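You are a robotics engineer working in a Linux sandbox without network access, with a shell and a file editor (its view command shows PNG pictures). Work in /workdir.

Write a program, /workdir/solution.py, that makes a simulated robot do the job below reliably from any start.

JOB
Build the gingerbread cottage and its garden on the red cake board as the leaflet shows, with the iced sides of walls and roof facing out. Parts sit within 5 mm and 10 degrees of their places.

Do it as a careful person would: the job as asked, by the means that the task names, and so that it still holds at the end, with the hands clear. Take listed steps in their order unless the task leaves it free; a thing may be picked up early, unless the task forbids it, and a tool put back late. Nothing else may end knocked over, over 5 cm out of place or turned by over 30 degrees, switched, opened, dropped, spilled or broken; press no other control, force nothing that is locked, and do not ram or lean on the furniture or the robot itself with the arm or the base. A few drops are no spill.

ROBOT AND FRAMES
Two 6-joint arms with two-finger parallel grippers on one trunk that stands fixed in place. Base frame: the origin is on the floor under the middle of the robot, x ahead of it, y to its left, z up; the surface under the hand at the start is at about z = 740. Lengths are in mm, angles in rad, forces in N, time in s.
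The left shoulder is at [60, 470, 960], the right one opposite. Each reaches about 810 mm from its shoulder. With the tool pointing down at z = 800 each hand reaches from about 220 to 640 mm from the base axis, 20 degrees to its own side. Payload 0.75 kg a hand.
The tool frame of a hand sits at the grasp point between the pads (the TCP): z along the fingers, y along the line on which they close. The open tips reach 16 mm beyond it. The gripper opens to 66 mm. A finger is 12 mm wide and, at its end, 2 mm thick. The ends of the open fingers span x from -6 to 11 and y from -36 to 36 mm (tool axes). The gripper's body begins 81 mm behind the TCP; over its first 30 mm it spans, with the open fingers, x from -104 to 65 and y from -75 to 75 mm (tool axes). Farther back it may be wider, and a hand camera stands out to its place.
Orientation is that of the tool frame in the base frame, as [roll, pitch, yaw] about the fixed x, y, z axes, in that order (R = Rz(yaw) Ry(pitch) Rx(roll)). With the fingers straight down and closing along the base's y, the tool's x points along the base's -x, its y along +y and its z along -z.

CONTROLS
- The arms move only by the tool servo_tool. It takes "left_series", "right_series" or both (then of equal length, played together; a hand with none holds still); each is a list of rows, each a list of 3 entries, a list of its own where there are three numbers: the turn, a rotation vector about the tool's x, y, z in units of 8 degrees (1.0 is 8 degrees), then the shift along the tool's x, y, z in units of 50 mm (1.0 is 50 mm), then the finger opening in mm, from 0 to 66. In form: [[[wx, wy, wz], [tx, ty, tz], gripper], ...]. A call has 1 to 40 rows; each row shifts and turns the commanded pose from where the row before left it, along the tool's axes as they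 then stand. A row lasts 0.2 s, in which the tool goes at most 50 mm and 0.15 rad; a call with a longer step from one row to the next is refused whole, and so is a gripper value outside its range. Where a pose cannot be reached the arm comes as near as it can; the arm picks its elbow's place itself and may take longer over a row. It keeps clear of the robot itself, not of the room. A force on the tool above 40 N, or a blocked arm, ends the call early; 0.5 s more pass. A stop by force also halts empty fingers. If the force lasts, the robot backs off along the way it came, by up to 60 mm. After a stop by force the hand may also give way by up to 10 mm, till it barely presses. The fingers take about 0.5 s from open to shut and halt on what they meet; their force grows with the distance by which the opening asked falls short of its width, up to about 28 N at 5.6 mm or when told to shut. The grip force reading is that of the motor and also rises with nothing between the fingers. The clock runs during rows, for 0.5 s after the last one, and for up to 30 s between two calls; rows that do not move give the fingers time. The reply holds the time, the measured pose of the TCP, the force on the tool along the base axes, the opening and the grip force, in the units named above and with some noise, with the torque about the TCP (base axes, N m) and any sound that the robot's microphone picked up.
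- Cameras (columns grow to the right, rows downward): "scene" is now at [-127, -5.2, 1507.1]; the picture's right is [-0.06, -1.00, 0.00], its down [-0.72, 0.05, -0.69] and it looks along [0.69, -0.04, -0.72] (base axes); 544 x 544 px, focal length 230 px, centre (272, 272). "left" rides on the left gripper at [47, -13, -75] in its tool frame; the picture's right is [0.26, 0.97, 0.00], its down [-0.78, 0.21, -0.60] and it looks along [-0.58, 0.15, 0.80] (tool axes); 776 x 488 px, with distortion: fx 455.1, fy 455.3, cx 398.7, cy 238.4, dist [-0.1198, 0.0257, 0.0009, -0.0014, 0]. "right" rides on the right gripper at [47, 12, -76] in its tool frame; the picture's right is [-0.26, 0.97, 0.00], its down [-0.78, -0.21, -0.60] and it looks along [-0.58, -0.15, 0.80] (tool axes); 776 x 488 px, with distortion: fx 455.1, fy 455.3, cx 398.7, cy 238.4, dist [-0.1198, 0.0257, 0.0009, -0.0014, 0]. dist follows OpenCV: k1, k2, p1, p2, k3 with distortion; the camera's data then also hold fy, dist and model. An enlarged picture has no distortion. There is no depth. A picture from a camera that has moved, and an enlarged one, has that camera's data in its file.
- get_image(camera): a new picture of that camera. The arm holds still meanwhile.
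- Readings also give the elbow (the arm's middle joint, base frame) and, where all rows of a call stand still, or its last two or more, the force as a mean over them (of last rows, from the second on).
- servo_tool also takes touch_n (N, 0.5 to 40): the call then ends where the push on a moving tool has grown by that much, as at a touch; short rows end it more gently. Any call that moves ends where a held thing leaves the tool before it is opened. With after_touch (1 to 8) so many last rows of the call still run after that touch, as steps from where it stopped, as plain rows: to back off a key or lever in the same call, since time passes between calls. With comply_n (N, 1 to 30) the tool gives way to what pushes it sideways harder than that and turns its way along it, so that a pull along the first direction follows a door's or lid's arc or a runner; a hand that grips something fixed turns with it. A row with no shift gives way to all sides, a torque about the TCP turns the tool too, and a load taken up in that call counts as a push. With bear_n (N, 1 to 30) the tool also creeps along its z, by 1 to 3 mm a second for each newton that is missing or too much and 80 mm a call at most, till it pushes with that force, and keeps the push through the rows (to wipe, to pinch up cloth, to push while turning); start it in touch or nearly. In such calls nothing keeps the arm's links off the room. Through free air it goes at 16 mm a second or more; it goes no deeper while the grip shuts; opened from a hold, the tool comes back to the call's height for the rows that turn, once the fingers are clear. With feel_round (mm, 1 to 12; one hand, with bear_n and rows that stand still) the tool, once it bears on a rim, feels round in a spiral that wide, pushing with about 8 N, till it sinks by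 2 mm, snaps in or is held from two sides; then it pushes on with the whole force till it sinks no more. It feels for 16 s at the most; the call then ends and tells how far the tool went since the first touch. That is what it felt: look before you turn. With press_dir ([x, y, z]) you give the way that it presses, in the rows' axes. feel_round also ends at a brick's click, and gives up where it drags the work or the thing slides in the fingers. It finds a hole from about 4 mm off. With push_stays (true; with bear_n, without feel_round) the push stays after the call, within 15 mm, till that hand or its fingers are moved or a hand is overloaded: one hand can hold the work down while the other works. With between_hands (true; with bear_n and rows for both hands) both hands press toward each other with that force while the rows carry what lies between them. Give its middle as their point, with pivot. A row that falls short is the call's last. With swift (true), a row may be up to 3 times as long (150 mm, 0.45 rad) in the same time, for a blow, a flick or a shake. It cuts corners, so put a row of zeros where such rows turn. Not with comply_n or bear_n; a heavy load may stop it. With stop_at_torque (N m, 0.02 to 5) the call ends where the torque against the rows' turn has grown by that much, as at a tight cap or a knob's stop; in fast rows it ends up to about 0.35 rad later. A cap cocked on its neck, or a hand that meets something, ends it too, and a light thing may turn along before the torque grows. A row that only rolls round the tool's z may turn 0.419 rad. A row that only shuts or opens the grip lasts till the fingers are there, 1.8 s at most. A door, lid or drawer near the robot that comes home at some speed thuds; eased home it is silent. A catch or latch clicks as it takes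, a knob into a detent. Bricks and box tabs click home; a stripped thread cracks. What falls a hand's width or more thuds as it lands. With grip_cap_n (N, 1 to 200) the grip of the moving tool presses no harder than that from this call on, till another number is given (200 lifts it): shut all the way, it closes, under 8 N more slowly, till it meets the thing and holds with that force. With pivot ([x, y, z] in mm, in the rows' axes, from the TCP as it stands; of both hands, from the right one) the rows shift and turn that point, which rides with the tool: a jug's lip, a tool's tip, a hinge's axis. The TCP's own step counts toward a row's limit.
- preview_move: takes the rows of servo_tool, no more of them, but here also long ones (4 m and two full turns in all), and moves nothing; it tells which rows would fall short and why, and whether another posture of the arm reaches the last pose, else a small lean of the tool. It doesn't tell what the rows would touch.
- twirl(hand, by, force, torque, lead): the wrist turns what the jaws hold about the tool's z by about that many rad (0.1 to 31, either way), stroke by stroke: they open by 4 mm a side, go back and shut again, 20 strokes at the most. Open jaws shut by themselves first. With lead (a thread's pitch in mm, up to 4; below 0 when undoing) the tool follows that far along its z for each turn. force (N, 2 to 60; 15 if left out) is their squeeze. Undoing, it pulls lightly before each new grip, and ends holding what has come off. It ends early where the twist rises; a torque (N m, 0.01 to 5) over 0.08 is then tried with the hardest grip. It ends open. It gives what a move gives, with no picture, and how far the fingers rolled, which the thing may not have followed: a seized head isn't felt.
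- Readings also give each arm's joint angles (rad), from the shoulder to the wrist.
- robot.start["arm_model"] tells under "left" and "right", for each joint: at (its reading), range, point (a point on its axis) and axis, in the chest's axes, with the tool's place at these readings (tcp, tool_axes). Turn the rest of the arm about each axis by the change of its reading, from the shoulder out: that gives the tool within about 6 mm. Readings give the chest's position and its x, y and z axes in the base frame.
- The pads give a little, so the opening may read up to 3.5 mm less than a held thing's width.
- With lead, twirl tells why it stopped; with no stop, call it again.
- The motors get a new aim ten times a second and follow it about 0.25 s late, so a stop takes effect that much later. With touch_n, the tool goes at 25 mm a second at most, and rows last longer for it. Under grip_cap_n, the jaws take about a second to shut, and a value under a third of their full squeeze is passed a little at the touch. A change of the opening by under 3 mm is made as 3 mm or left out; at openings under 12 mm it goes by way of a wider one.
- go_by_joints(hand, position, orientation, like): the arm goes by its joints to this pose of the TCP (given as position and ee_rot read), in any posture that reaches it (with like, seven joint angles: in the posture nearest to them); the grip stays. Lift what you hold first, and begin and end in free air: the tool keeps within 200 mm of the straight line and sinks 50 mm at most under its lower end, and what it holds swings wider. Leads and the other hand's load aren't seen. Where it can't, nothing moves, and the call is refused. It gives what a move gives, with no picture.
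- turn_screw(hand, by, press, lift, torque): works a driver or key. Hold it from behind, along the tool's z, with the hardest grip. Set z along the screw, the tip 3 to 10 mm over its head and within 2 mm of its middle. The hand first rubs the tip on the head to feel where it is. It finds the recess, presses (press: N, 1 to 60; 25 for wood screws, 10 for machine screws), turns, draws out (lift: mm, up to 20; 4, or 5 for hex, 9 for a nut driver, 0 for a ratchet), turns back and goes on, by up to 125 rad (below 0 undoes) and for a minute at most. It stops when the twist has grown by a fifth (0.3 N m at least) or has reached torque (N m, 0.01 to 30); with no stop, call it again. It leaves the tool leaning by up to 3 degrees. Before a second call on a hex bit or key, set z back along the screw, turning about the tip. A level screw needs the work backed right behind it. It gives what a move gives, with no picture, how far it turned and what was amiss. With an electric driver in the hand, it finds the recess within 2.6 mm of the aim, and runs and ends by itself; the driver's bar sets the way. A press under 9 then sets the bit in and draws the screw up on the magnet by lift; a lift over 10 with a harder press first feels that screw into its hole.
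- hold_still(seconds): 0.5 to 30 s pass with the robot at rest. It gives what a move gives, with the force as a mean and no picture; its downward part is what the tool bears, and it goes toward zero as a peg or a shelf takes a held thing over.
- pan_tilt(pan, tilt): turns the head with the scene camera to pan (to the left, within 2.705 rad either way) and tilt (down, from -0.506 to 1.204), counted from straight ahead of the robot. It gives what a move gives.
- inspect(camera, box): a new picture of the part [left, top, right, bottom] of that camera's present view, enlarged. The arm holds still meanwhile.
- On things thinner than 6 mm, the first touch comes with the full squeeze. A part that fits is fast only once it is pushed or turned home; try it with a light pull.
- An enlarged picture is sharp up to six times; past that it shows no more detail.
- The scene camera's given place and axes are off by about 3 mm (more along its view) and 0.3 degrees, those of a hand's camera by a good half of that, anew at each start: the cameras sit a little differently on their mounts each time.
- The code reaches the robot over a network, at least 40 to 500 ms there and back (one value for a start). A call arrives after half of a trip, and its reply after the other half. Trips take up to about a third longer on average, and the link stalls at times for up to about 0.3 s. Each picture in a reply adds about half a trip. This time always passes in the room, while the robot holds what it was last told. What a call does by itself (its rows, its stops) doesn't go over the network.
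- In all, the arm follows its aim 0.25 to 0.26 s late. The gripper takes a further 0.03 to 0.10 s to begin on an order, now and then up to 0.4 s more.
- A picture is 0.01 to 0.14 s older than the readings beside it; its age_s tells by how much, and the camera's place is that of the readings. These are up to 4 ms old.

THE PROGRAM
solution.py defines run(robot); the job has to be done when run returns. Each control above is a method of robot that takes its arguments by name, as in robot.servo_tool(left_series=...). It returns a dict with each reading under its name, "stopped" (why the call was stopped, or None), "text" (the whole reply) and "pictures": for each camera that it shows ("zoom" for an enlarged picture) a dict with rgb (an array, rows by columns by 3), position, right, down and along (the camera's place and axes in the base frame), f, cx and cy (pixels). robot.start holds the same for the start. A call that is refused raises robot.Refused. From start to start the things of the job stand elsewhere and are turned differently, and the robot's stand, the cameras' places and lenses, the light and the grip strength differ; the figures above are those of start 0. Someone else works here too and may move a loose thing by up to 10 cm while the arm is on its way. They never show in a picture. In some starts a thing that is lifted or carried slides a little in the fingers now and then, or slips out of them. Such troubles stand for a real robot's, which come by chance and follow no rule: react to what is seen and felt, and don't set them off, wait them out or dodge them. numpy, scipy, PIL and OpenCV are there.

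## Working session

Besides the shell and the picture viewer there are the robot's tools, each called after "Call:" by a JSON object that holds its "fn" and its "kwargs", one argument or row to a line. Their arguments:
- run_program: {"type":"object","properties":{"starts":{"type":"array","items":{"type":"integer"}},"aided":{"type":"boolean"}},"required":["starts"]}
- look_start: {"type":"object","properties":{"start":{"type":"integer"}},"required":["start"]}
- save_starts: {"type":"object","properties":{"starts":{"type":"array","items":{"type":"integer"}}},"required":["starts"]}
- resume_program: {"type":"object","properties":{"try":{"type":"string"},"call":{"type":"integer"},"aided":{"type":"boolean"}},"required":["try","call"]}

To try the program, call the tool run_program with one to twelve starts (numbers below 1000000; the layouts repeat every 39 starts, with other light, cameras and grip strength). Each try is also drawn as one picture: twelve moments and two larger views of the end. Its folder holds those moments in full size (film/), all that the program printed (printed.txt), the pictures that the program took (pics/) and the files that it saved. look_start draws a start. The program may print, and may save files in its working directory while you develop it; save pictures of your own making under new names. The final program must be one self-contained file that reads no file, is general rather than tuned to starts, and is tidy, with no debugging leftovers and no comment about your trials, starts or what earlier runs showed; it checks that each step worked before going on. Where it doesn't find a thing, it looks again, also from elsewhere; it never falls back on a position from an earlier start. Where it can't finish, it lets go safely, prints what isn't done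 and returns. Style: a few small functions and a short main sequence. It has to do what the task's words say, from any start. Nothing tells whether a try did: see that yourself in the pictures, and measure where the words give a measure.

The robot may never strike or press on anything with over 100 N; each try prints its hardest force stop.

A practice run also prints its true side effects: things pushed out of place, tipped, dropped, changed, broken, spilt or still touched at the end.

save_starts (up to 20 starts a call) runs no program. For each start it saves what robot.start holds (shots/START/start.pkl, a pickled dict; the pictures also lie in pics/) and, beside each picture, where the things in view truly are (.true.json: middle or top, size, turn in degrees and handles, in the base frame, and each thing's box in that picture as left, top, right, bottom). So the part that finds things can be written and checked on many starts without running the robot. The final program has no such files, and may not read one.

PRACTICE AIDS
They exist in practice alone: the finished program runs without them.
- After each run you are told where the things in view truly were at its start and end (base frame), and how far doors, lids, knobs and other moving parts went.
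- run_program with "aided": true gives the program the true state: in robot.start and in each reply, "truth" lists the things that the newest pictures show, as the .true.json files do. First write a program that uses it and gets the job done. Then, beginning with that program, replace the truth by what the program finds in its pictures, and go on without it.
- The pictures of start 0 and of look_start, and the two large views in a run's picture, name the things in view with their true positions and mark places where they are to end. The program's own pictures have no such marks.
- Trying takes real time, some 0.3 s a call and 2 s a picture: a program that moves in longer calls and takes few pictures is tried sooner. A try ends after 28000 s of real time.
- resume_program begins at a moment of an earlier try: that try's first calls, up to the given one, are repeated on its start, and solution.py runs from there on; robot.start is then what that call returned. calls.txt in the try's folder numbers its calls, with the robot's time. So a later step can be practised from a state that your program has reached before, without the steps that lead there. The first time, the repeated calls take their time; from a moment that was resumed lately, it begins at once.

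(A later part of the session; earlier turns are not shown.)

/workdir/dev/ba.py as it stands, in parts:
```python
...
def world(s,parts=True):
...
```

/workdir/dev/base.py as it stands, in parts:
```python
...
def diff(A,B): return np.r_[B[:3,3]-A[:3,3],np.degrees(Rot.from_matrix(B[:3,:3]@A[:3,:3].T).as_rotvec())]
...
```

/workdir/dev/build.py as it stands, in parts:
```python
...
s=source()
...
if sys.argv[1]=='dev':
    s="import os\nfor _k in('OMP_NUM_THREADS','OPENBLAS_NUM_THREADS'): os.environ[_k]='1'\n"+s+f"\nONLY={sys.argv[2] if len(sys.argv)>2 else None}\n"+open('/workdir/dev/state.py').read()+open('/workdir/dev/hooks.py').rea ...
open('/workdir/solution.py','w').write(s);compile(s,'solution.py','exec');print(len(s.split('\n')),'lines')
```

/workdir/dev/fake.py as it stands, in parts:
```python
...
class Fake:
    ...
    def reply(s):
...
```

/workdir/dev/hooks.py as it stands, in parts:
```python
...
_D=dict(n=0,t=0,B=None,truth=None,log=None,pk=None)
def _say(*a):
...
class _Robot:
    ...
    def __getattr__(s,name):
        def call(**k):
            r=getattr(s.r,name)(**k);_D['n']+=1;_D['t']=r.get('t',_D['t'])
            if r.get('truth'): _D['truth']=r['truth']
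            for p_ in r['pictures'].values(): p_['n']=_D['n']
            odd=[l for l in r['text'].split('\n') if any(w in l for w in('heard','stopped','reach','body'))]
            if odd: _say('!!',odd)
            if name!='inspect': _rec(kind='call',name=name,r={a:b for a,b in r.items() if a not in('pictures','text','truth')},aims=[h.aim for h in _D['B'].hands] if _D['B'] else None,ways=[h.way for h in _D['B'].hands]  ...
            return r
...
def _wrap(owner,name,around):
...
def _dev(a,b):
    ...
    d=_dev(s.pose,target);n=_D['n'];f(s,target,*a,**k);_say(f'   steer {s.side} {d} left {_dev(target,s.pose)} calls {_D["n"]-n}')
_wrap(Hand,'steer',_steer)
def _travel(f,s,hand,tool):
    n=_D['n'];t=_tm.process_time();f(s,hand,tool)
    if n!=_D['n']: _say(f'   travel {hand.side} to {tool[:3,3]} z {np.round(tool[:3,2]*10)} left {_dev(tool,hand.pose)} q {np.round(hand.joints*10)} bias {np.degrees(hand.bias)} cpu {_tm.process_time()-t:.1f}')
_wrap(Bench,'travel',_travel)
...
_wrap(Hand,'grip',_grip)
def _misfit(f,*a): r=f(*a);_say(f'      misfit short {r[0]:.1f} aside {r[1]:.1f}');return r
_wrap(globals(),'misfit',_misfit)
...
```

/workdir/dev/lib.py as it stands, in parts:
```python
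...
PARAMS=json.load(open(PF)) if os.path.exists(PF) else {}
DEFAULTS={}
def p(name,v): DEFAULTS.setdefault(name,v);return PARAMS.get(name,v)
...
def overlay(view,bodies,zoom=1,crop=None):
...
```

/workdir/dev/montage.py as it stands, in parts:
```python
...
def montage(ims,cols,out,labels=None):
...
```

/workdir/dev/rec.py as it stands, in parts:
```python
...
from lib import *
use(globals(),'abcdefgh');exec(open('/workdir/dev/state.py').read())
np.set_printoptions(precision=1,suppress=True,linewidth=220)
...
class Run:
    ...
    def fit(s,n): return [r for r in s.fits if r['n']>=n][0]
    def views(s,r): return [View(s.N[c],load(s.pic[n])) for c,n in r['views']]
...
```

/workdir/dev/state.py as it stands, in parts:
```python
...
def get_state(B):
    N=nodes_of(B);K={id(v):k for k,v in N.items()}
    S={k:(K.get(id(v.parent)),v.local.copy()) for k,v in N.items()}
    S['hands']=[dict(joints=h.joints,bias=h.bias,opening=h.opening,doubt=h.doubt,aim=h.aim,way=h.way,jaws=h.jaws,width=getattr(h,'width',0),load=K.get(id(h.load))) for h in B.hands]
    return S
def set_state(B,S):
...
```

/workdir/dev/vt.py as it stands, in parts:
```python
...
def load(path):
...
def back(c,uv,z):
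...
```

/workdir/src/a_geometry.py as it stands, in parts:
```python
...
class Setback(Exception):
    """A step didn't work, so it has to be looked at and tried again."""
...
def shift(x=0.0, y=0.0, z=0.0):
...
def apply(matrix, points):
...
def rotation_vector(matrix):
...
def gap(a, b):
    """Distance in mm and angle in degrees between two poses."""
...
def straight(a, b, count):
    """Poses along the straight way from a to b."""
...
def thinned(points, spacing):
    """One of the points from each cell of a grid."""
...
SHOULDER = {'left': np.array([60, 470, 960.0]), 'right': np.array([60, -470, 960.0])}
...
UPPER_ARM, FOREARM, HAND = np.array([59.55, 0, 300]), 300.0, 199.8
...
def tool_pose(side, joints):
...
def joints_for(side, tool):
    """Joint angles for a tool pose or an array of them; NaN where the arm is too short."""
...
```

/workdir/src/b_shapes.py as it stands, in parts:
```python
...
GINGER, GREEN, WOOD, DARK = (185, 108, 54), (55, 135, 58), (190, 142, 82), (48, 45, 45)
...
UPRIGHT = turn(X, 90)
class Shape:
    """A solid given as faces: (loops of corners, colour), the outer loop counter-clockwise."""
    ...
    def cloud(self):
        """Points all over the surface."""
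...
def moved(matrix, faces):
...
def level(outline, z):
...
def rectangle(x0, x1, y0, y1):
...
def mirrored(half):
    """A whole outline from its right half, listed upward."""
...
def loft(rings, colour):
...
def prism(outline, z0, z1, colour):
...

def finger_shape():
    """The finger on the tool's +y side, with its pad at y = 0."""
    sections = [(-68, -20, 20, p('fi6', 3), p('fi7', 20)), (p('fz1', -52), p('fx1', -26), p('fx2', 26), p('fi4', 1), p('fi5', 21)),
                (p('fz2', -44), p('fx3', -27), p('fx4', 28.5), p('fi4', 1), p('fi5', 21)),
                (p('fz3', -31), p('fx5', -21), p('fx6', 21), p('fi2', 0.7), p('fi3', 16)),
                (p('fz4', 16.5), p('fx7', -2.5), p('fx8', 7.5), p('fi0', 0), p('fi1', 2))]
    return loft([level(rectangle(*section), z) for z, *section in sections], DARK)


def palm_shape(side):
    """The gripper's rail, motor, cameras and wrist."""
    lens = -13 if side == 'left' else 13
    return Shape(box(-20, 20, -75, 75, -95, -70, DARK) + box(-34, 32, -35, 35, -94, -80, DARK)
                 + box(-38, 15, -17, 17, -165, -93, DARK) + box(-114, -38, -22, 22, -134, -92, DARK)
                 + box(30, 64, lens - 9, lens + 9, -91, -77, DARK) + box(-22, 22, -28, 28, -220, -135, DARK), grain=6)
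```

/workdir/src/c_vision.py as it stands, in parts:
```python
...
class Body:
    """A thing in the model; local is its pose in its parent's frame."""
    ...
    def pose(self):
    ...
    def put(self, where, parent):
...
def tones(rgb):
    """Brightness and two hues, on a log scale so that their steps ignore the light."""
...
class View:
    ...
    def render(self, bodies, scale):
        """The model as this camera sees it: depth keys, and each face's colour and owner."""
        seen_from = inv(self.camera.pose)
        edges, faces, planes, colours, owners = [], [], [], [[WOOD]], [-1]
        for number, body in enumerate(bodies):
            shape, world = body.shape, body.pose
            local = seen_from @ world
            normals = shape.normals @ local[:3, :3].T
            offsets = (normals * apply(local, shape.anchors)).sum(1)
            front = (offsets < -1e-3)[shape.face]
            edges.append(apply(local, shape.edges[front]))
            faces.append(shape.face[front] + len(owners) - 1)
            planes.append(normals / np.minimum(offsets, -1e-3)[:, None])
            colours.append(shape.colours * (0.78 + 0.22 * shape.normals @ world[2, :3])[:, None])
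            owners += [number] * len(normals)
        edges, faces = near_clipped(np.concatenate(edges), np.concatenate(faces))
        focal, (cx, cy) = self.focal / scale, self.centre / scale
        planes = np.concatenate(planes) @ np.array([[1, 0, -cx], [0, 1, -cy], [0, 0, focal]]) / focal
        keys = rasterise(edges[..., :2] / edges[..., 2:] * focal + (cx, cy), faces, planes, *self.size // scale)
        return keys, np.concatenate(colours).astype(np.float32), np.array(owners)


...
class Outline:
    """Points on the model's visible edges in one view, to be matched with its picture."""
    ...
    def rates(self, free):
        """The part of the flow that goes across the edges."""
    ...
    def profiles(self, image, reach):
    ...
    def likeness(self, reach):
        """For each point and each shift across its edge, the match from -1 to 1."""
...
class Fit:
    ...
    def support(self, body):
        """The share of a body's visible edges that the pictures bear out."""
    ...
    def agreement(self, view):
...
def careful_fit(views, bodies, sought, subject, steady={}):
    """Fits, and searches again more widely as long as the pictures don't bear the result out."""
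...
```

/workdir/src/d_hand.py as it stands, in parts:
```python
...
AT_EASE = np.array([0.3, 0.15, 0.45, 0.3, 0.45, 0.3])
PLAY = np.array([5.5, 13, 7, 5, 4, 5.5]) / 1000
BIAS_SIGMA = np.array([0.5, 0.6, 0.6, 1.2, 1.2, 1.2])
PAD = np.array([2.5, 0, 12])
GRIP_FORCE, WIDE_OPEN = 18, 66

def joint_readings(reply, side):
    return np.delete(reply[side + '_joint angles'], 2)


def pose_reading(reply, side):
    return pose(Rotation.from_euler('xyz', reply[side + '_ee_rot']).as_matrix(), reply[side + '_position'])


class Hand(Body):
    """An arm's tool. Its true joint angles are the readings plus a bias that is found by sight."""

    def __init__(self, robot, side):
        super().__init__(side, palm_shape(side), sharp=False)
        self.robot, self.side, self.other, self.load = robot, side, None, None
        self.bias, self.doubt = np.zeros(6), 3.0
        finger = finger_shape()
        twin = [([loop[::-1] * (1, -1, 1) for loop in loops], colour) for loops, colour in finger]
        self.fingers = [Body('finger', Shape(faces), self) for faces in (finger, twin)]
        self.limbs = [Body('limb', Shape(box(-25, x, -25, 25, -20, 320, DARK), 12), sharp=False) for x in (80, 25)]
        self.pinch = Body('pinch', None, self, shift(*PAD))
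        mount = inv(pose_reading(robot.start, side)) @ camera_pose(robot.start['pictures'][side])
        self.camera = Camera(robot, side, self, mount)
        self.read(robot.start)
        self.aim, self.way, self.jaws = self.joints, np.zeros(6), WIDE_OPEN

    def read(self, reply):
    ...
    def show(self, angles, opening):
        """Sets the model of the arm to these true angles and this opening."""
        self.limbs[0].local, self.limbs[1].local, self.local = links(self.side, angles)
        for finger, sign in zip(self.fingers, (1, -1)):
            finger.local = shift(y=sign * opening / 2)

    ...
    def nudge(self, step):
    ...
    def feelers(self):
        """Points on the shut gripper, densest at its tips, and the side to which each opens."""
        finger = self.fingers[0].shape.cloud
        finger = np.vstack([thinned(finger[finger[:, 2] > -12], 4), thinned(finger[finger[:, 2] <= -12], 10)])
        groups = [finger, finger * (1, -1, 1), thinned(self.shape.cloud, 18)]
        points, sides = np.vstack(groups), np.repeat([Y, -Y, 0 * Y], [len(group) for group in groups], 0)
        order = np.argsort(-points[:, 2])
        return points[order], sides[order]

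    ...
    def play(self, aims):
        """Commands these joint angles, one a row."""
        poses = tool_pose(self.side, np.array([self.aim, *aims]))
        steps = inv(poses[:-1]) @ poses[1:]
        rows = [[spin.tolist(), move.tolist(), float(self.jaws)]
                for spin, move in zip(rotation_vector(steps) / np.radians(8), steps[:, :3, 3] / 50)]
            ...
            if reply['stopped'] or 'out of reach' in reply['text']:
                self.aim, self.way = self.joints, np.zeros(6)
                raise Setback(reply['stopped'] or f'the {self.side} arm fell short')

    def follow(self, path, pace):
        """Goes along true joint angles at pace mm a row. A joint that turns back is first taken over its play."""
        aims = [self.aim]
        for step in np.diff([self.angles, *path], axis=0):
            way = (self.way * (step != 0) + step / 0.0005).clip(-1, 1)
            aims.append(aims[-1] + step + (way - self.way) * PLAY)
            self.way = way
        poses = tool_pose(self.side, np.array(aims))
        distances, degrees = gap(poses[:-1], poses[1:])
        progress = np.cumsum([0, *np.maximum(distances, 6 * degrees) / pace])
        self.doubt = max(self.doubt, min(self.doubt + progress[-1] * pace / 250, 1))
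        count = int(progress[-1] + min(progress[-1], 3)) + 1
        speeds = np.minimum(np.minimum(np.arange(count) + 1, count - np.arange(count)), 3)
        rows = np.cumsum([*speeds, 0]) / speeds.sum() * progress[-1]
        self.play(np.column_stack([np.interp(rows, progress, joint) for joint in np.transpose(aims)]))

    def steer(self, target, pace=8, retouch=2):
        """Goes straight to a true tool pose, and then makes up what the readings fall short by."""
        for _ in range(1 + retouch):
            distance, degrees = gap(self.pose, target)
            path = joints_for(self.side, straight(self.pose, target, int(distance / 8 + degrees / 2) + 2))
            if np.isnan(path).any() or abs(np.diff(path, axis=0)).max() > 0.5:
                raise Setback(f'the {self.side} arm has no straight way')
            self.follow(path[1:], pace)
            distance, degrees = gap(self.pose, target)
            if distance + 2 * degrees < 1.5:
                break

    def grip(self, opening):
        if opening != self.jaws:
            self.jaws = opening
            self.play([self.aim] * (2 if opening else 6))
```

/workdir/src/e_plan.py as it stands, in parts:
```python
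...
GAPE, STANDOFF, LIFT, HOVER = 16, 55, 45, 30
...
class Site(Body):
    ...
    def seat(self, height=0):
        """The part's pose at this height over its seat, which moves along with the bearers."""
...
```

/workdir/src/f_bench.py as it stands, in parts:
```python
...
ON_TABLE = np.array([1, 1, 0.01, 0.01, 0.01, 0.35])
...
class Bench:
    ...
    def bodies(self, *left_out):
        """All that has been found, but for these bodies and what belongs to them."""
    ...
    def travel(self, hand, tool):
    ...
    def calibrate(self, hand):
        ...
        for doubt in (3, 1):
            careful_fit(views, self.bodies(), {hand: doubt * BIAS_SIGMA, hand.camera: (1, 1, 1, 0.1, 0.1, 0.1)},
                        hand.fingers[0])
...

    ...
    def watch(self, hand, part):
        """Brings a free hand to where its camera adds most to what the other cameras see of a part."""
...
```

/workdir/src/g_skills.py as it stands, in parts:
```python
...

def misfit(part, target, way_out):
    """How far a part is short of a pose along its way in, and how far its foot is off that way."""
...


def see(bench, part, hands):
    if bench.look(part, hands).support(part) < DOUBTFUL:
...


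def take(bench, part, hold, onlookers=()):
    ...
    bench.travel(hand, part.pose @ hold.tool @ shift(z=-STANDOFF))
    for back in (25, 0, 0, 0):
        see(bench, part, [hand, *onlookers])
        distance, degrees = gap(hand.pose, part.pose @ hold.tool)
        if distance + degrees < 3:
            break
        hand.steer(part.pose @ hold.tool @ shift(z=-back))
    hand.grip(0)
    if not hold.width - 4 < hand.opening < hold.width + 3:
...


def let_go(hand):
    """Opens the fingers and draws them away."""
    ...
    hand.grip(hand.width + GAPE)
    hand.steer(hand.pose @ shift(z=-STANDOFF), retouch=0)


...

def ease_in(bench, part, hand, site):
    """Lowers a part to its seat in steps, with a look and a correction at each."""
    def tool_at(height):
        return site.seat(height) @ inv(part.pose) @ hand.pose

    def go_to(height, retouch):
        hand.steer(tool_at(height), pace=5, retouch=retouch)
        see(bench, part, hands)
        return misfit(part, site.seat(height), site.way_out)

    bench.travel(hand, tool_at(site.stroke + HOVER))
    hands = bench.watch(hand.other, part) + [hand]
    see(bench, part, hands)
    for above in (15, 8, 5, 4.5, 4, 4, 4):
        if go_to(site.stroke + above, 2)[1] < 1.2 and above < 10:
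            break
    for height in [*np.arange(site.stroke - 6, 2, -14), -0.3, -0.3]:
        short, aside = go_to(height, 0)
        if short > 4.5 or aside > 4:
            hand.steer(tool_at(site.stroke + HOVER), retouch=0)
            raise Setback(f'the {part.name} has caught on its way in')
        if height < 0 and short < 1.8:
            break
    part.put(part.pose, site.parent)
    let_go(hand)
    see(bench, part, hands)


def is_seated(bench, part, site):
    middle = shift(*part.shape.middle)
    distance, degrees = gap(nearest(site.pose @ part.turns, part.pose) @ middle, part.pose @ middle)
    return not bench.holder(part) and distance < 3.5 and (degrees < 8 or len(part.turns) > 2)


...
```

```bash
cd /workdir && python - <<'E'
s=open('src/b_shapes.py').read()
a=s.index('def finger_shape');b=s.index('def palm_shape')
s=s[:a]+'''def finger_shapes(sign):
    """The wedge and the root of the finger on the tool's +y or -y side, with its pad at y = 0."""
    sections = [(p('gz1', -31), p('gx5', -21), p('gx6', 24), p('gy2', 1), p('gy3', 19)),
                (p('gz0', 16.3), p('gx7', -2), p('gx8', 7.5), p('gy0', 0), p('gy1', 2))]
    wedge = loft([level(rectangle(*section), z) for z, *section in sections], DARK)
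    outline = mirrored([(p('ra', 20), -70), (p('rb', 27), p('rc', -53)), (p('rd', 29), p('re', -44)), (p('rf', 27), p('rg', -37)), (p('rh', 22), p('ri', -32))])
    root = moved(UPRIGHT, prism(outline, -p('rj', 25), -p('rk', 4.5), DARK))
    return [Shape([([loop[::sign] * (1, sign, 1) for loop in loops], DARK) for loops, _ in faces]) for faces in (wedge, root)]


'''+s[b:]
open('src/b_shapes.py','w').write(s)
s=open('src/c_vision.py').read()
s=s.replace("colours.append(shape.colours * (0.78 + 0.22 * shape.normals @ world[2, :3])[:, None])","colours.append(DARK + (shape.colours - DARK) * (0.74 + 0.26 * shape.normals @ world[2, :3])[:, None])")
open('src/c_vision.py','w').write(s)
s=open('src/d_hand.py').read()
s=s.replace('''        finger = finger_shape()
        twin = [([loop[::-1] * (1, -1, 1) for loop in loops], colour) for loops, colour in finger]
        self.fingers = [Body('finger', Shape(faces), self) for faces in (finger, twin)]
''','''        self.fingers = [Body('finger', shape, self, sharp=not root)
                        for sign in (1, -1) for root, shape in enumerate(finger_shapes(sign))]
''')
s=s.replace("zip(self.fingers, (1, -1))","zip(self.fingers, (1, 1, -1, -1))")
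s=s.replace("finger = self.fingers[0].shape.cloud\n","finger = np.vstack([body.shape.cloud for body in self.fingers[:2]])\n")
open('src/d_hand.py','w').write(s)
E
cat > dev/ba2.py <<'E'
import sys;sys.path.insert(0,'/workdir/dev')
from rec import *
import lib
np.set_printoptions(precision=2,suppress=True,linewidth=200)
NAMES='gx5 gx6 gy2 gy3 gz0 gx7 gx8 gy0 gy1 ra rb rc rd re rf rg rh ri rj rk'.split()
def fingers(): return [s for sign in(1,-1) for s in finger_shapes(sign)]
def setf(B,F):
    for h in B.hands:
        for b,s in zip(h.fingers,F): b.shape=s;b.sharp=True
RUNS=[]
for name in ['010']+[f'011_start{s}' for s in(9,13,19,12,27)]:
    R=Run(name);R.nom={k:R.N[k].local.copy() for k in('left.cam','right.cam','eye')}
    R.G=[r for r in R.fits if len(r['views'])>1]
    R.G=[R.fit(n) for n in(13,24,34,76,93,111,157,234)]+[R.G[1]] if name=='010' else [r for i,r in enumerate(R.G) if i not in(0,2)]
    R.sh={k:R.G[0]['post'][k][1].copy() for k in('eye','board','rack','tray')};R.sh|={k:R.nom[k].copy() for k in('left.cam','right.cam')}
    for g in R.G: g['V']=R.views(g)
    RUNS.append(R)
SH={'left.cam':[1.7,1.7,1.7,.17,.17,.17],'right.cam':[1.7,1.7,1.7,.17,.17,.17],'eye':[3,3,5,.3,.3,.3],'board':3*ON_TABLE,'rack':3*ON_TABLE,'tray':3*ON_TABLE}
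def load_(R,g):
    set_state(R.B,g['post'])
    for k,v in R.sh.items(): R.N[k].local=v.copy()
def local(a,b): d=inv(a)@b;return np.r_[d[:3,3],np.degrees(rotation_vector(d))]
def step(reach,scale,learn=True):
    F=fingers();var=[]
    for n in NAMES: old=p(n,lib.DEFAULTS[n]);lib.PARAMS[n]=old+.15;var.append(fingers());lib.PARAMS[n]=old
    P=len(NAMES);NT=P+36*len(RUNS);A=np.zeros((NT,NT));bb=np.zeros(NT);back=[];ag=[]
    for k,R in enumerate(RUNS):
        idx=np.r_[:P,P+36*k:P+36*k+36];sh={R.N[a]:b for a,b in SH.items()}
        for g in R.G:
            load_(R,g);setf(R.B,F);own={R.N[a]:(BIAS_SIGMA*2 if a in('left','right') else [2]*6) for a in g['sought'] if 'cam' not in a};B=R.B.bodies()
            O=[Outline(v,B,scale,most=500) for v in g['V']];cols=np.zeros((sum(len(o.spots) for o in O),P));base=[o.profiles(o.drawn,3) for o in O];sec=[np.gradient(o.profiles(o.drawn,4),axis=1)[:,1:-1] for o in O];w=np.hanning(8)[1:-1,None]**2
            for j in range(P*learn):
                setf(R.B,var[j]);c=[]
                for o,b0,s2 in zip(O,base,sec):
                    keys,colours,_=o.view.render(o.bodies,scale//2);d=tones(cv2.resize(colours[keys&0xFFFF],tuple(o.view.size//scale),interpolation=cv2.INTER_AREA))
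                    c.append(-((o.profiles(d,3)-b0)*s2*w).sum((1,2))/((s2*s2*w).sum((1,2))+1e-5)/.15*.85)
                cols[:,j]=np.concatenate(c)
            setf(R.B,F);cols=np.hstack([cols,np.concatenate([o.rates(sh) for o in O])]);rates=np.concatenate([o.rates(own) for o in O])
            cur=np.concatenate([o.likeness(reach) for o in O]);s_=np.arange(-reach,reach+1);rows=np.arange(len(cur))
            pk=(cur-.15*(s_/(reach/2))**2)[:,1:-1].argmax(1)+1;a,m,c=(cur[rows,pk+d] for d in(-1,0,1));found=s_[pk]+((c-a)/(2*(2*m-a-c).clip(.02))).clip(-1,1)
            isf=np.concatenate([np.array([b.name=='finger' for b in o.bodies])[o.owner] for o in O])
            w=(m-.4).clip(0)/(1+(found/(reach/3))**2)*.1;Hp=rates.T*w@rates+np.eye(rates.shape[1]);X_=cols.T*w@rates;K=X_@inv(Hp);gr=rates.T@(w*found)
            A[np.ix_(idx,idx)]+=cols.T*w@cols-K@X_.T;bb[idx]+=cols.T@(w*found)-K@gr;back.append((R,g,own,idx,Hp,X_,gr));ok=(m>.55)&(abs(found)<1);ag.append((ok[isf].mean(),ok[~isf].mean()))
        off=np.concatenate([local(R.nom[a],R.sh[a])/b if a in R.nom else np.zeros(6) for a,b in SH.items()]);A[idx[P:],idx[P:]]+=1;bb[idx[P:]]-=off
    A[range(P),range(P)]+=1.;d=np.linalg.solve(A,bb)
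    for n,v in zip(NAMES,d[:P].clip(-1.5,1.5)): lib.PARAMS[n]=round(float(p(n,lib.DEFAULTS[n])+v),2)
    for k,R in enumerate(RUNS):
        for (a,b),x in zip(SH.items(),d[P+36*k:P+36*k+36].reshape(6,6)): R.N[a].local=R.sh[a];R.N[a].nudge(x*b);R.sh[a]=R.N[a].local
    for R,g,own,idx,Hp,X_,gr in back:
        load_(R,g)
        for (n,s),x in zip(own.items(),np.linalg.solve(Hp,gr-X_.T@d[idx]).reshape(-1,6)): n.nudge(x*s)
        g['post']=get_state(R.B)
    print(np.mean(ag,0),' '.join(f'{n}={lib.PARAMS[n]}' for n in NAMES),flush=True);json.dump(lib.PARAMS,open(lib.PF,'w'))
for a in eval(sys.argv[1]): step(*a)
for R in RUNS: print(*[local(R.nom[a],R.sh[a]) for a in R.nom])
ims=[]
for R,i,j in((RUNS[0],2,1),(RUNS[0],3,2),(RUNS[1],2,2),(RUNS[1],8,2),(RUNS[1],4,1),(RUNS[2],7,1)):
    g=R.G[i];load_(R,g);setf(R.B,fingers());v=g['V'][j];v.rgb=(255*(v.rgb/255.)**.55).astype(np.uint8);ims.append(overlay(v,R.B.bodies()))
montage(ims,2,'/workdir/tmp/a.png')
E
time python dev/ba2.py "[(7,4,0),(7,4,0),(7,4),(7,4),(5,4),(5,4)]"
```

```text
[0.24 0.58] gx5=-21.0 gx6=24.0 gy2=1.0 gy3=19.0 gz0=16.3 gx7=-2.0 gx8=7.5 gy0=0.0 gy1=2.0 ra=20.0 rb=27.0 rc=-53.0 rd=29.0 re=-44.0 rf=27.0 rg=-37.0 rh=22.0 ri=-32.0 rj=25.0 rk=4.5
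[0.32 0.8 ] gx5=-21.0 gx6=24.0 gy2=1.0 gy3=19.0 gz0=16.3 gx7=-2.0 gx8=7.5 gy0=0.0 gy1=2.0 ra=20.0 rb=27.0 rc=-53.0 rd=29.0 re=-44.0 rf=27.0 rg=-37.0 rh=22.0 ri=-32.0 rj=25.0 rk=4.5
[0.35 0.86] gx5=-20.83 gx6=22.86 gy2=2.5 gy3=19.55 gz0=16.53 gx7=-1.98 gx8=7.66 gy0=-0.11 gy1=2.1 ra=18.91 rb=27.36 rc=-53.0 rd=28.42 re=-43.95 rf=26.66 rg=-37.17 rh=21.82 ri=-32.21 rj=25.06 rk=5.64
[0.44 0.88] gx5=-20.62 gx6=21.91 gy2=3.91 gy3=20.0 gz0=16.67 gx7=-1.83 gx8=7.93 gy0=-0.2 gy1=2.21 ra=18.03 rb=27.79 rc=-52.71 rd=27.89 re=-44.38 rf=26.28 rg=-37.26 rh=21.53 ri=-32.08 rj=25.12 rk=6.18
[0.56 0.89] gx5=-20.53 gx6=21.12 gy2=4.72 gy3=20.41 gz0=16.8 gx7=-1.69 gx8=8.12 gy0=-0.25 gy1=2.24 ra=17.45 rb=27.99 rc=-52.54 rd=27.67 re=-44.76 rf=25.84 rg=-37.13 rh=21.32 ri=-31.94 rj=25.21 rk=6.42
[0.68 0.89] gx5=-20.48 gx6=20.54 gy2=5.13 gy3=20.72 gz0=16.94 gx7=-1.46 gx8=8.27 gy0=-0.26 gy1=2.26 ra=17.01 rb=28.14 rc=-52.35 rd=27.6 re=-44.9 rf=25.3 rg=-36.97 rh=21.16 ri=-31.82 rj=25.3 rk=6.58
[-1.15 -2.52  1.97 -0.02 -0.07 -0.02] [-1.09 -1.2   1.77  0.01 -0.03 -0.03] [ 0.3  -0.52 -5.19 -0.12 -0.16  0.19]
[ 0.77 -1.1  -2.93 -0.04 -0.14  0.03] [ 1.86 -0.71  4.31 -0.09  0.12 -0.02] [-0.07 -0.66 -2.95 -0.08  0.02  0.06]
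[ 0.19 -1.84  1.11 -0.01 -0.1   0.07] [-1.13 -1.73  2.85 -0.02  0.11  0.06] [-1.1  -0.5  -2.11  0.04  0.19 -0.21]
[ 0.56 -1.58  1.14 -0.06 -0.03 -0.05] [-1.3  -1.96  0.64 -0.05  0.15 -0.05] [-0.68  0.75  3.   -0.05 -0.07 -0.04]
[ 2.17 -2.36  2.59  0.02 -0.14  0.02] [ 0.01 -0.94  0.18 -0.08  0.1  -0.  ] [-0.73 -1.96 -1.41 -0.1  -0.02 -0.1 ]
[ 0.01 -3.03 -1.03 -0.02 -0.04 -0.01] [ 1.7  -2.22  1.62 -0.09  0.01 -0.  ] [ 0.95 -1.13 -2.44 -0.04 -0.13  0.07]
real	1m11.012s
user	1m10.247s
sys	0m0.563s
```

View /workdir/tmp/a.png

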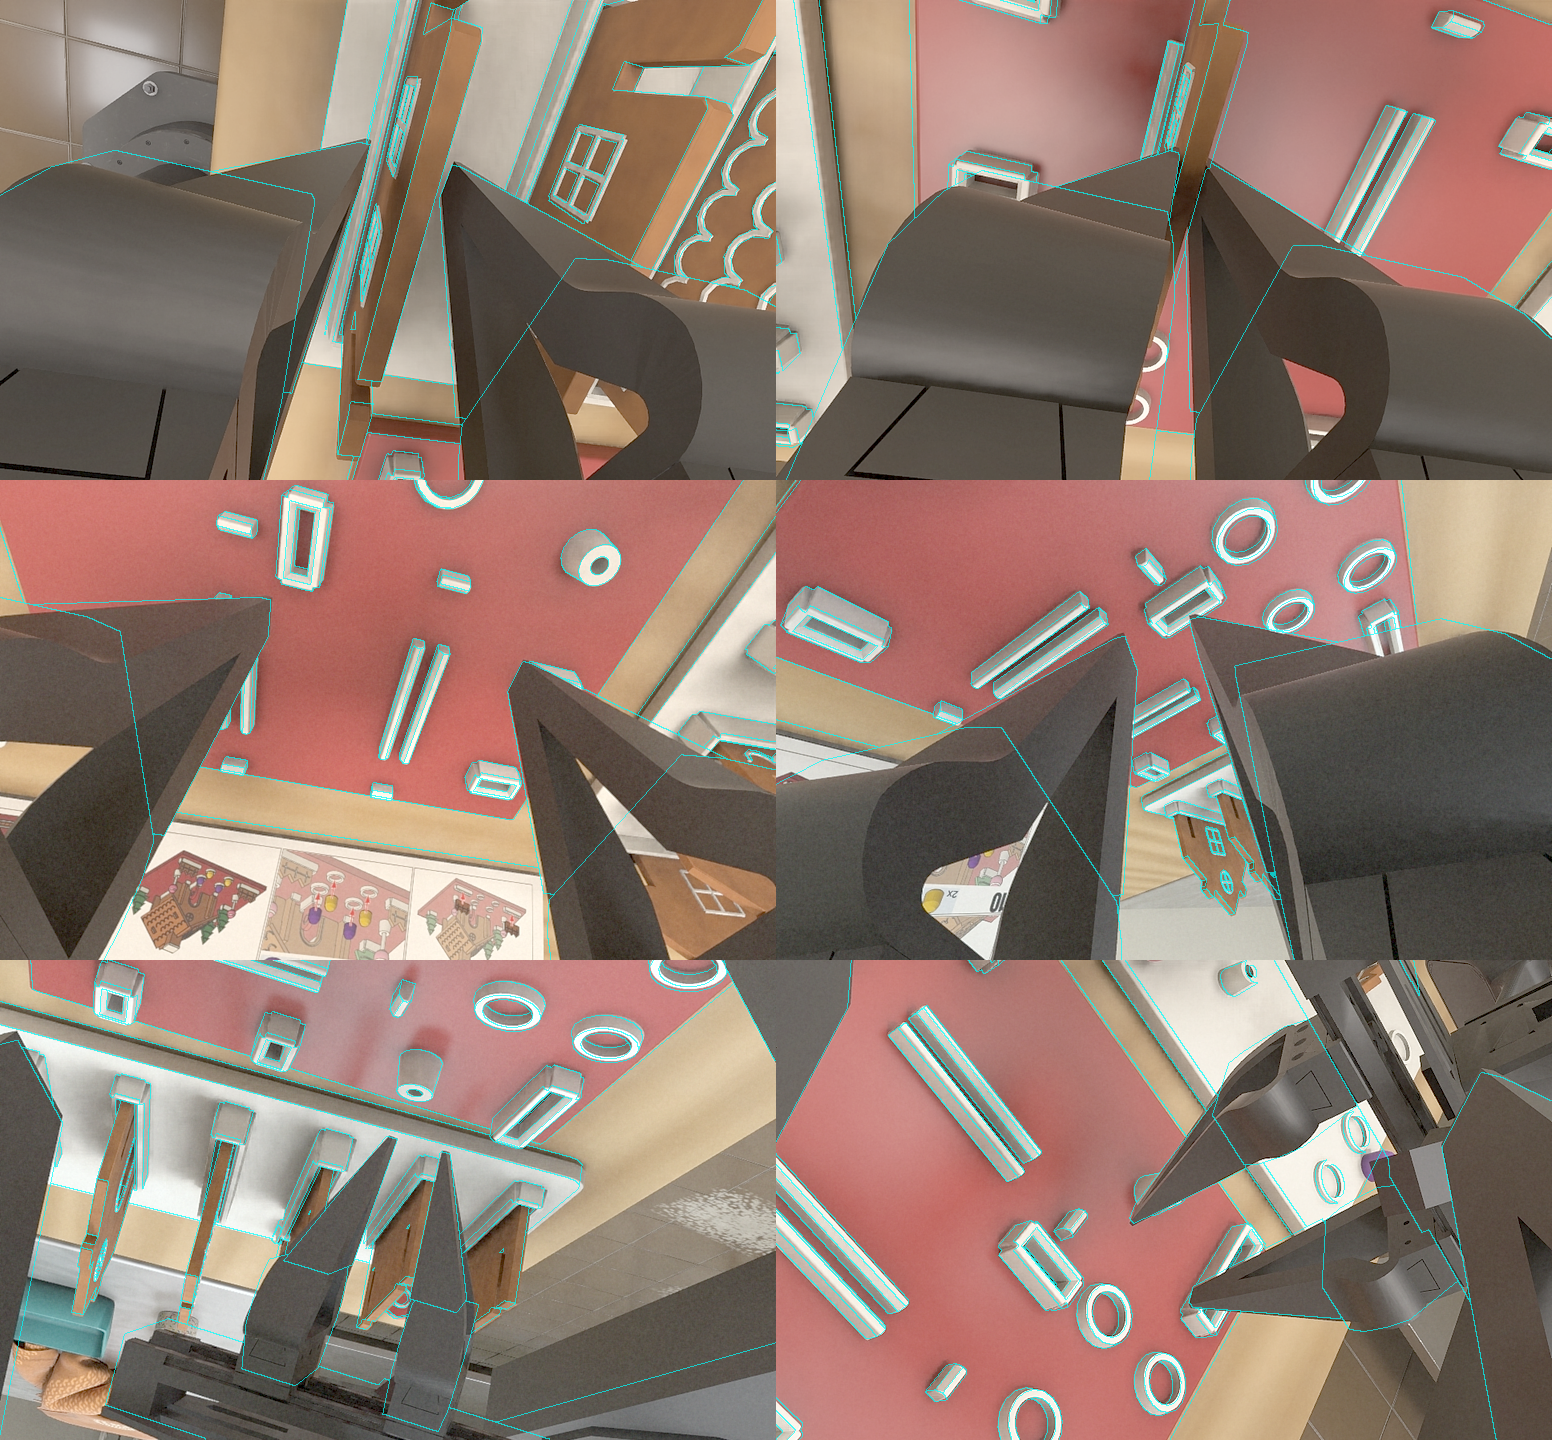

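```bash
cd /workdir && python - <<'E'
import json
P=json.load(open('dev/params.json'));P.update(ri=-35.5,rg=-40,re=-46.5,rh=20,rf=25,rd=27.5,rb=27.3,gy2=5.4);json.dump(P,open('dev/params.json','w'))
E
sed -i 's/A\[range(P),range(P)\]+=1\./A[range(P),range(P)]+=.3/; s/(reach\/3))\*\*2)\*.1;/(reach\/3))**2)*.02;/' dev/ba2.py; time python dev/ba2.py "[(7,4,0),(7,4,0),(7,4,0),(7,4),(7,4),(5,4),(5,4),(5,4),(5,2),(5,2),(4,2)]" | cut -c1-220 | tail -10
```

```text
[0.83 0.89] gx5=-20.29 gx6=19.01 gy2=5.55 gy3=22.15 gz0=16.96 gx7=-0.73 gx8=8.8 gy0=-0.18 gy1=1.93 ra=15.39 rb=27.95 rc=-51.75 rd=27.82 re=-45.74 rf=24.52 rg=-40.3 rh=19.74 ri=-33.42 rj=25.93 rk=6.85
[0.7  0.79] gx5=-20.02 gx6=18.81 gy2=5.45 gy3=22.42 gz0=17.02 gx7=-0.86 gx8=8.84 gy0=-0.17 gy1=1.85 ra=15.24 rb=27.94 rc=-51.72 rd=27.71 re=-45.56 rf=24.57 rg=-40.42 rh=19.72 ri=-33.54 rj=25.97 rk=6.81
[0.74 0.81] gx5=-19.82 gx6=18.67 gy2=5.36 gy3=22.64 gz0=17.09 gx7=-0.95 gx8=8.84 gy0=-0.15 gy1=1.78 ra=15.15 rb=27.93 rc=-51.66 rd=27.61 re=-45.36 rf=24.63 rg=-40.54 rh=19.78 ri=-33.73 rj=26.01 rk=6.79
[0.74 0.81] gx5=-19.67 gx6=18.58 gy2=5.31 gy3=22.82 gz0=17.15 gx7=-1.02 gx8=8.82 gy0=-0.13 gy1=1.73 ra=15.06 rb=27.88 rc=-51.66 rd=27.54 re=-45.2 rf=24.69 rg=-40.66 rh=19.86 ri=-33.97 rj=26.07 rk=6.78
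[-1.31 -1.91  0.94  0.01 -0.06 -0.03] [-1.16 -1.26  0.91 -0.01 -0.02 -0.04] [ 0.21 -0.78 -5.91 -0.13 -0.14  0.14]
[ 0.57 -0.84 -3.69  0.07 -0.04 -0.  ] [ 2.16 -0.1   3.27 -0.01  0.06 -0.04] [ 0.34 -0.38 -2.94 -0.03  0.02  0.02]
[ 0.14 -1.7   0.33  0.06 -0.06  0.05] [-1.07 -1.61  2.21  0.08  0.05  0.09] [-1.27 -0.54 -2.62  0.04  0.2  -0.28]
[ 0.52 -1.21  0.4   0.07 -0.01 -0.05] [-1.2  -1.72  0.01  0.06  0.07 -0.01] [-0.67  0.57  2.07 -0.05 -0.05 -0.05]
[ 2.13 -2.84  2.23  0.03 -0.05  0.09] [ 0.14  0.   -1.18  0.04  0.06 -0.01] [-0.63 -1.83 -2.19 -0.11 -0.03 -0.02]
[-0.05 -3.   -1.54  0.03 -0.03  0.02] [ 1.66 -2.13  0.96 -0.    0.01  0.01] [ 0.73 -1.6  -2.81 -0.05 -0.1   0.06]
real	3m57.809s
user	3m52.618s
sys	0m0.918s
```

```bash
cd /workdir && python - <<'E'
s=open('src/b_shapes.py').read()
a=s.index('def finger_shapes');b=s.index('def palm_shape')
s=s[:a]+'''def finger_shapes(sign):
    """The wedge and the root of the finger on the tool's +y or -y side, with its pad at y = 0."""
    wedge = loft([level(rectangle(-20.5, 17.7, 5.3, 22.9), -32.2), level(rectangle(-1.9, 7.9, -0.1, 1.7), 16)], DARK)
    outline = mirrored([(18, -70), (28, -53), (27.5, -46.3), (24.7, -42), (17, -32.2)])
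    root = moved(UPRIGHT, prism(outline, -26, -6.8, DARK))
    return [Shape([([face[::sign] * (1, sign, 1)], DARK) for (face,), _ in faces]) for faces in (wedge, root)]


'''+s[b:]
open('src/b_shapes.py','w').write(s)

s=open('src/d_hand.py').read()
s=s.replace("PLAY = np.array([5.5, 13, 7, 5, 4, 5.5]) / 1000","SCATTER = np.array([1.6, 2.5, 3.5, 2, 2.5, 2.3]) / 1000")
s=s.replace("PAD = np.array([2.5, 0, 12])","PAD = np.array([3, 0, 12])")
a=s.index('def joint_readings');b=s.index('def pose_reading')
s=s[:a]+s[b:]
s=s.replace('''class Hand(Body):''','''def joint_readings(reply, side):
    """An arm's joint angles, refined by the steadier reading of its tool's position."""
    joints = np.delete(reply[side + '_joint angles'], 2)
    here, *beside = tool_pose(side, joints + np.eye(7, 6, -1) / 1000)[:, :3, 3]
    return joints + np.linalg.pinv((beside - here).T) @ (reply[side + '_position'] - here) / 1000


class Hand(Body):''')
a=s.index('    def follow(');b=s.index('    def grip(')
s=s[:a]+'''    def follow(self, path, pace):
        """Goes along true joint angles at pace mm a row. Each joint's aim leads it by the play of its friction."""
        aims = [self.aim]
        for step in np.diff([self.angles, *path], axis=0):
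            reach = norm((apply(tool_pose(self.side, aims[-1]), -HAND * Z) - SHOULDER[self.side])[:2])
            lead = np.array([4.2, max(0.026 * reach, 8), 5.8, 2, 1, 5]) / 1000
            lead = (self.lead * (step != 0) + 10 * step).clip(-lead, lead)
            aims.append(aims[-1] + step + lead - self.lead)
            self.lead = lead
        poses = tool_pose(self.side, np.array(aims))
        distances, degrees = gap(poses[:-1], poses[1:])
        progress = np.cumsum([0, *np.maximum(distances, 6 * degrees) / pace])
        self.doubt = max(self.doubt, min(self.doubt + progress[-1] * pace / 250, 1))
        count = int(progress[-1] + min(progress[-1], 3)) + 1
        speeds = np.minimum(np.minimum(np.arange(count) + 1, count - np.arange(count)), 3)
        rows = np.cumsum([*speeds, 0]) / speeds.sum() * progress[-1]
        self.play(np.column_stack([np.interp(rows, progress, joint) for joint in np.transpose(aims)]))

    def steer(self, target, pace=10):
        """Goes straight to a true tool pose."""
        distance, degrees = gap(self.pose, target)
        path = joints_for(self.side, straight(self.pose, target, int(distance / 8 + degrees / 2) + 2))
        if np.isnan(path).any() or abs(np.diff(path, axis=0)).max() > 0.5:
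            raise Setback(f'the {self.side} arm has no straight way')
        self.follow(path[1:], pace)

    def home_in(self, target, points=PAD[None], lax=0 * Z):
        """Brings these points of the tool exactly to a pose, less so along the lax direction.

        The last millimetres are made with as few joints as will do, since each adds its scatter.
        """
        if gap(self.pose, target)[0] > 6:
            self.steer(target)
        choices = np.array(list(itertools.product((0, 1), repeat=6)))
        for _ in range(4):
            tools = tool_pose(self.side, self.angles + np.eye(7, 6, -1) * SCATTER)
            offsets = (apply(tools, points) - apply(target, points)) @ (np.eye(3) - 0.7 * np.outer(lax, lax))
            error, *beside = np.hstack([offsets.reshape(7, -1) / len(points) ** 0.5, 30 * rotation_vector(inv(target) @ tools)])
            rates = (beside - error) * choices[..., None]
            steps = -np.linalg.solve(rates @ rates.swapaxes(1, 2) + 0.003 * np.eye(6), (rates @ error)[..., None])
            left = ((error + (steps * rates).sum(1)) ** 2).sum(1) + (rates ** 2).sum((1, 2))
            if left.min() > left[0] - 0.25:
                break
            self.follow([self.angles + steps[left.argmin(), :, 0] * SCATTER], 12)

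'''+s[b:]
s=s.replace("self.aim, self.way, self.jaws","self.aim, self.lead, self.jaws").replace("self.aim, self.way = ","self.aim, self.lead = ")
open('src/d_hand.py','w').write(s)

s=open('src/g_skills.py').read()
a=s.index('def misfit');b=s.index('def see(')
s=s[:a]+'''def foot(part, site):
    """The points of a part that go into a site first."""
    heights = part.shape.cloud @ site.way_out
    return thinned(part.shape.cloud[heights < heights.min() + 5], 6)


def misfit(part, site):
    """How high each point of a part's foot is over its seat, and how far the foot is off its way in."""
    points = foot(part, site)
    offsets = apply(inv(site.seat()) @ part.pose, points) - points
    heights = offsets @ site.way_out
    return heights, norm(offsets - np.outer(heights, site.way_out), axis=1).max()


'''+s[b:]
s=s.replace('''    for back in (25, 0, 0, 0):
        see(bench, part, [hand, *onlookers])
        distance, degrees = gap(hand.pose, part.pose @ hold.tool)
        if distance + degrees < 3:
            break
        hand.steer(part.pose @ hold.tool @ shift(z=-back))
''','''    for back in (22, 0, 0, 0):
        see(bench, part, [hand, *onlookers])
        distance, degrees = gap(hand.pose @ shift(*PAD), part.pose @ hold.tool @ shift(*PAD))
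        if distance < 2 and degrees < 4:
            break
        hand.home_in(part.pose @ hold.tool @ shift(z=-back))
''')
s=s.replace(", retouch=0)",")")
a=s.index('def ease_in');b=s.index('def is_seated')
s=s[:a]+'''def ease_in(bench, part, hand, site):
    """Lines a part up over a site and lowers it in steps, with a look and a correction at each."""
    def tool_at(height):
        return site.seat(height) @ inv(part.pose) @ hand.pose

    def look():
        see(bench, part, hands)
        return misfit(part, site)

    bench.travel(hand, tool_at(site.stroke + HOVER))
    hands = bench.watch(hand.other, part) + [hand]
    heights, aside = look()
    for above in (12, 6, 5, 5, 5, 5):
        points = apply(inv(hand.pose) @ part.pose, foot(part, site))
        hand.home_in(tool_at(site.stroke + above), points, site.pose[:3, :3] @ site.way_out)
        heights, aside = look()
        if aside < 1.3 and heights.mean() < site.stroke + 8:
            break
    stalls = 0
    while heights.mean() > 2 or heights.max() > 4.5:
        height, before = max(heights.mean() - 22, -1), heights.mean()
        hand.steer(tool_at(height), pace=5)
        heights, aside = look()
        stalls += heights.mean() > max(height + 4, before - 2)
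        if stalls > 1 or aside > 4:
            hand.steer(tool_at(site.stroke + HOVER))
            raise Setback(f'the {part.name} has caught on its way in')
    part.put(part.pose, site.parent)
    let_go(hand)
    look()


'''+s[b:]
open('src/g_skills.py','w').write(s)

s=open('dev/hooks.py').read()
s=s.replace("h.way for","h.lead for")
s=s.replace("_wrap(Hand,'steer',_steer)","_wrap(Hand,'steer',_steer)\ndef _home(f,s,target,points=PAD[None],*a):\n    n=_D['n'];f(s,target,points,*a);m=shift(*points.mean(0));_say(f'   home {s.side} left {_dev(target@m,s.pose@m)} calls {_D[\"n\"]-n}')\n_wrap(Hand,'home_in',_home)")
s=s.replace("misfit short {r[0]:.1f} aside","misfit h {r[0].mean():.1f} max {r[0].max():.1f} aside")
open('dev/hooks.py','w').write(s)
s=open('dev/state.py').read().replace("way=h.way","lead=h.lead");open('dev/state.py','w').write(s)
s=open('src/f_bench.py').read()
s=s.replace("{hand: doubt * BIAS_SIGMA, hand.camera: (1, 1, 1, 0.1, 0.1, 0.1)}","{hand: doubt * BIAS_SIGMA, hand.camera: (1.5, 1.5, 1.5, 0.05, 0.05, 0.05)}")
open('src/f_bench.py','w').write(s)
E
cat > tmp/t6.py <<'E'
import sys;sys.path.insert(0,'/workdir/dev')
from rec import *
np.set_printoptions(precision=2)
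def local(a,b): d=inv(a)@b;return np.r_[d[:3,3],np.degrees(rotation_vector(d))]
for name in ['010']+[f'011_start{s}' for s in(9,13,19,12,27)]:
    R=Run(name);G=[r for r in R.fits if len(r['views'])>1];out=[]
    for k in(0,2):
        r=G[k];set_state(R.B,r['pre']);V=R.views(r);h=R.B.hands[k//2];c0=h.camera.local
        for doubt in(3,1): f=careful_fit(V,R.B.bodies(),{h:doubt*BIAS_SIGMA,h.camera:(1.5,1.5,1.5,.05,.05,.05)},h.fingers[0])
        out+=[local(c0,h.camera.local),round(f.support(h.fingers[0]),2),[round(f.agreement(v),2) for v in V]]
    print(*out)
E
python tmp/t6.py | sed 's/np.float64//g'
```

```text
[-1.8  -0.61  0.39 -0.04  0.01 -0.01] 0.94 [(0.77), (0.85)] [-0.98 -0.1   0.56 -0.06 -0.01 -0.07] 0.92 [(0.87), (0.91)]
[ 0.14  0.36 -4.06 -0.02  0.04 -0.03] 0.93 [(0.78), (0.85)] [ 2.56  1.23  2.98 -0.03 -0.01 -0.06] 0.89 [(0.88), (0.91)]
[-0.3  -0.41 -0.18  0.    0.02  0.04] 0.93 [(0.79), (0.86)] [-0.65 -0.57  2.23  0.   -0.04  0.13] 0.94 [(0.86), (0.92)]
[ 0.17  0.06  0.09  0.03  0.03 -0.09] 0.95 [(0.86), (0.86)] [-0.74 -0.5  -0.37  0.01 -0.02 -0.01] 0.94 [(0.89), (0.92)]
[ 1.71 -1.51  1.67 -0.01  0.01  0.13] 0.95 [(0.81), (0.87)] [ 0.58  1.29 -1.68 -0.02 -0.01 -0.02] 0.93 [(0.87), (0.95)]
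[-0.46 -1.83 -1.69 -0.03  0.03 -0.02] 0.94 [(0.81), (0.85)] [ 1.93 -0.79  0.52 -0.03 -0.01  0.05] 0.89 [(0.88), (0.9)]
```

```bash
cd /workdir && python dev/build.py dev None
```

```text
1516 lines
```

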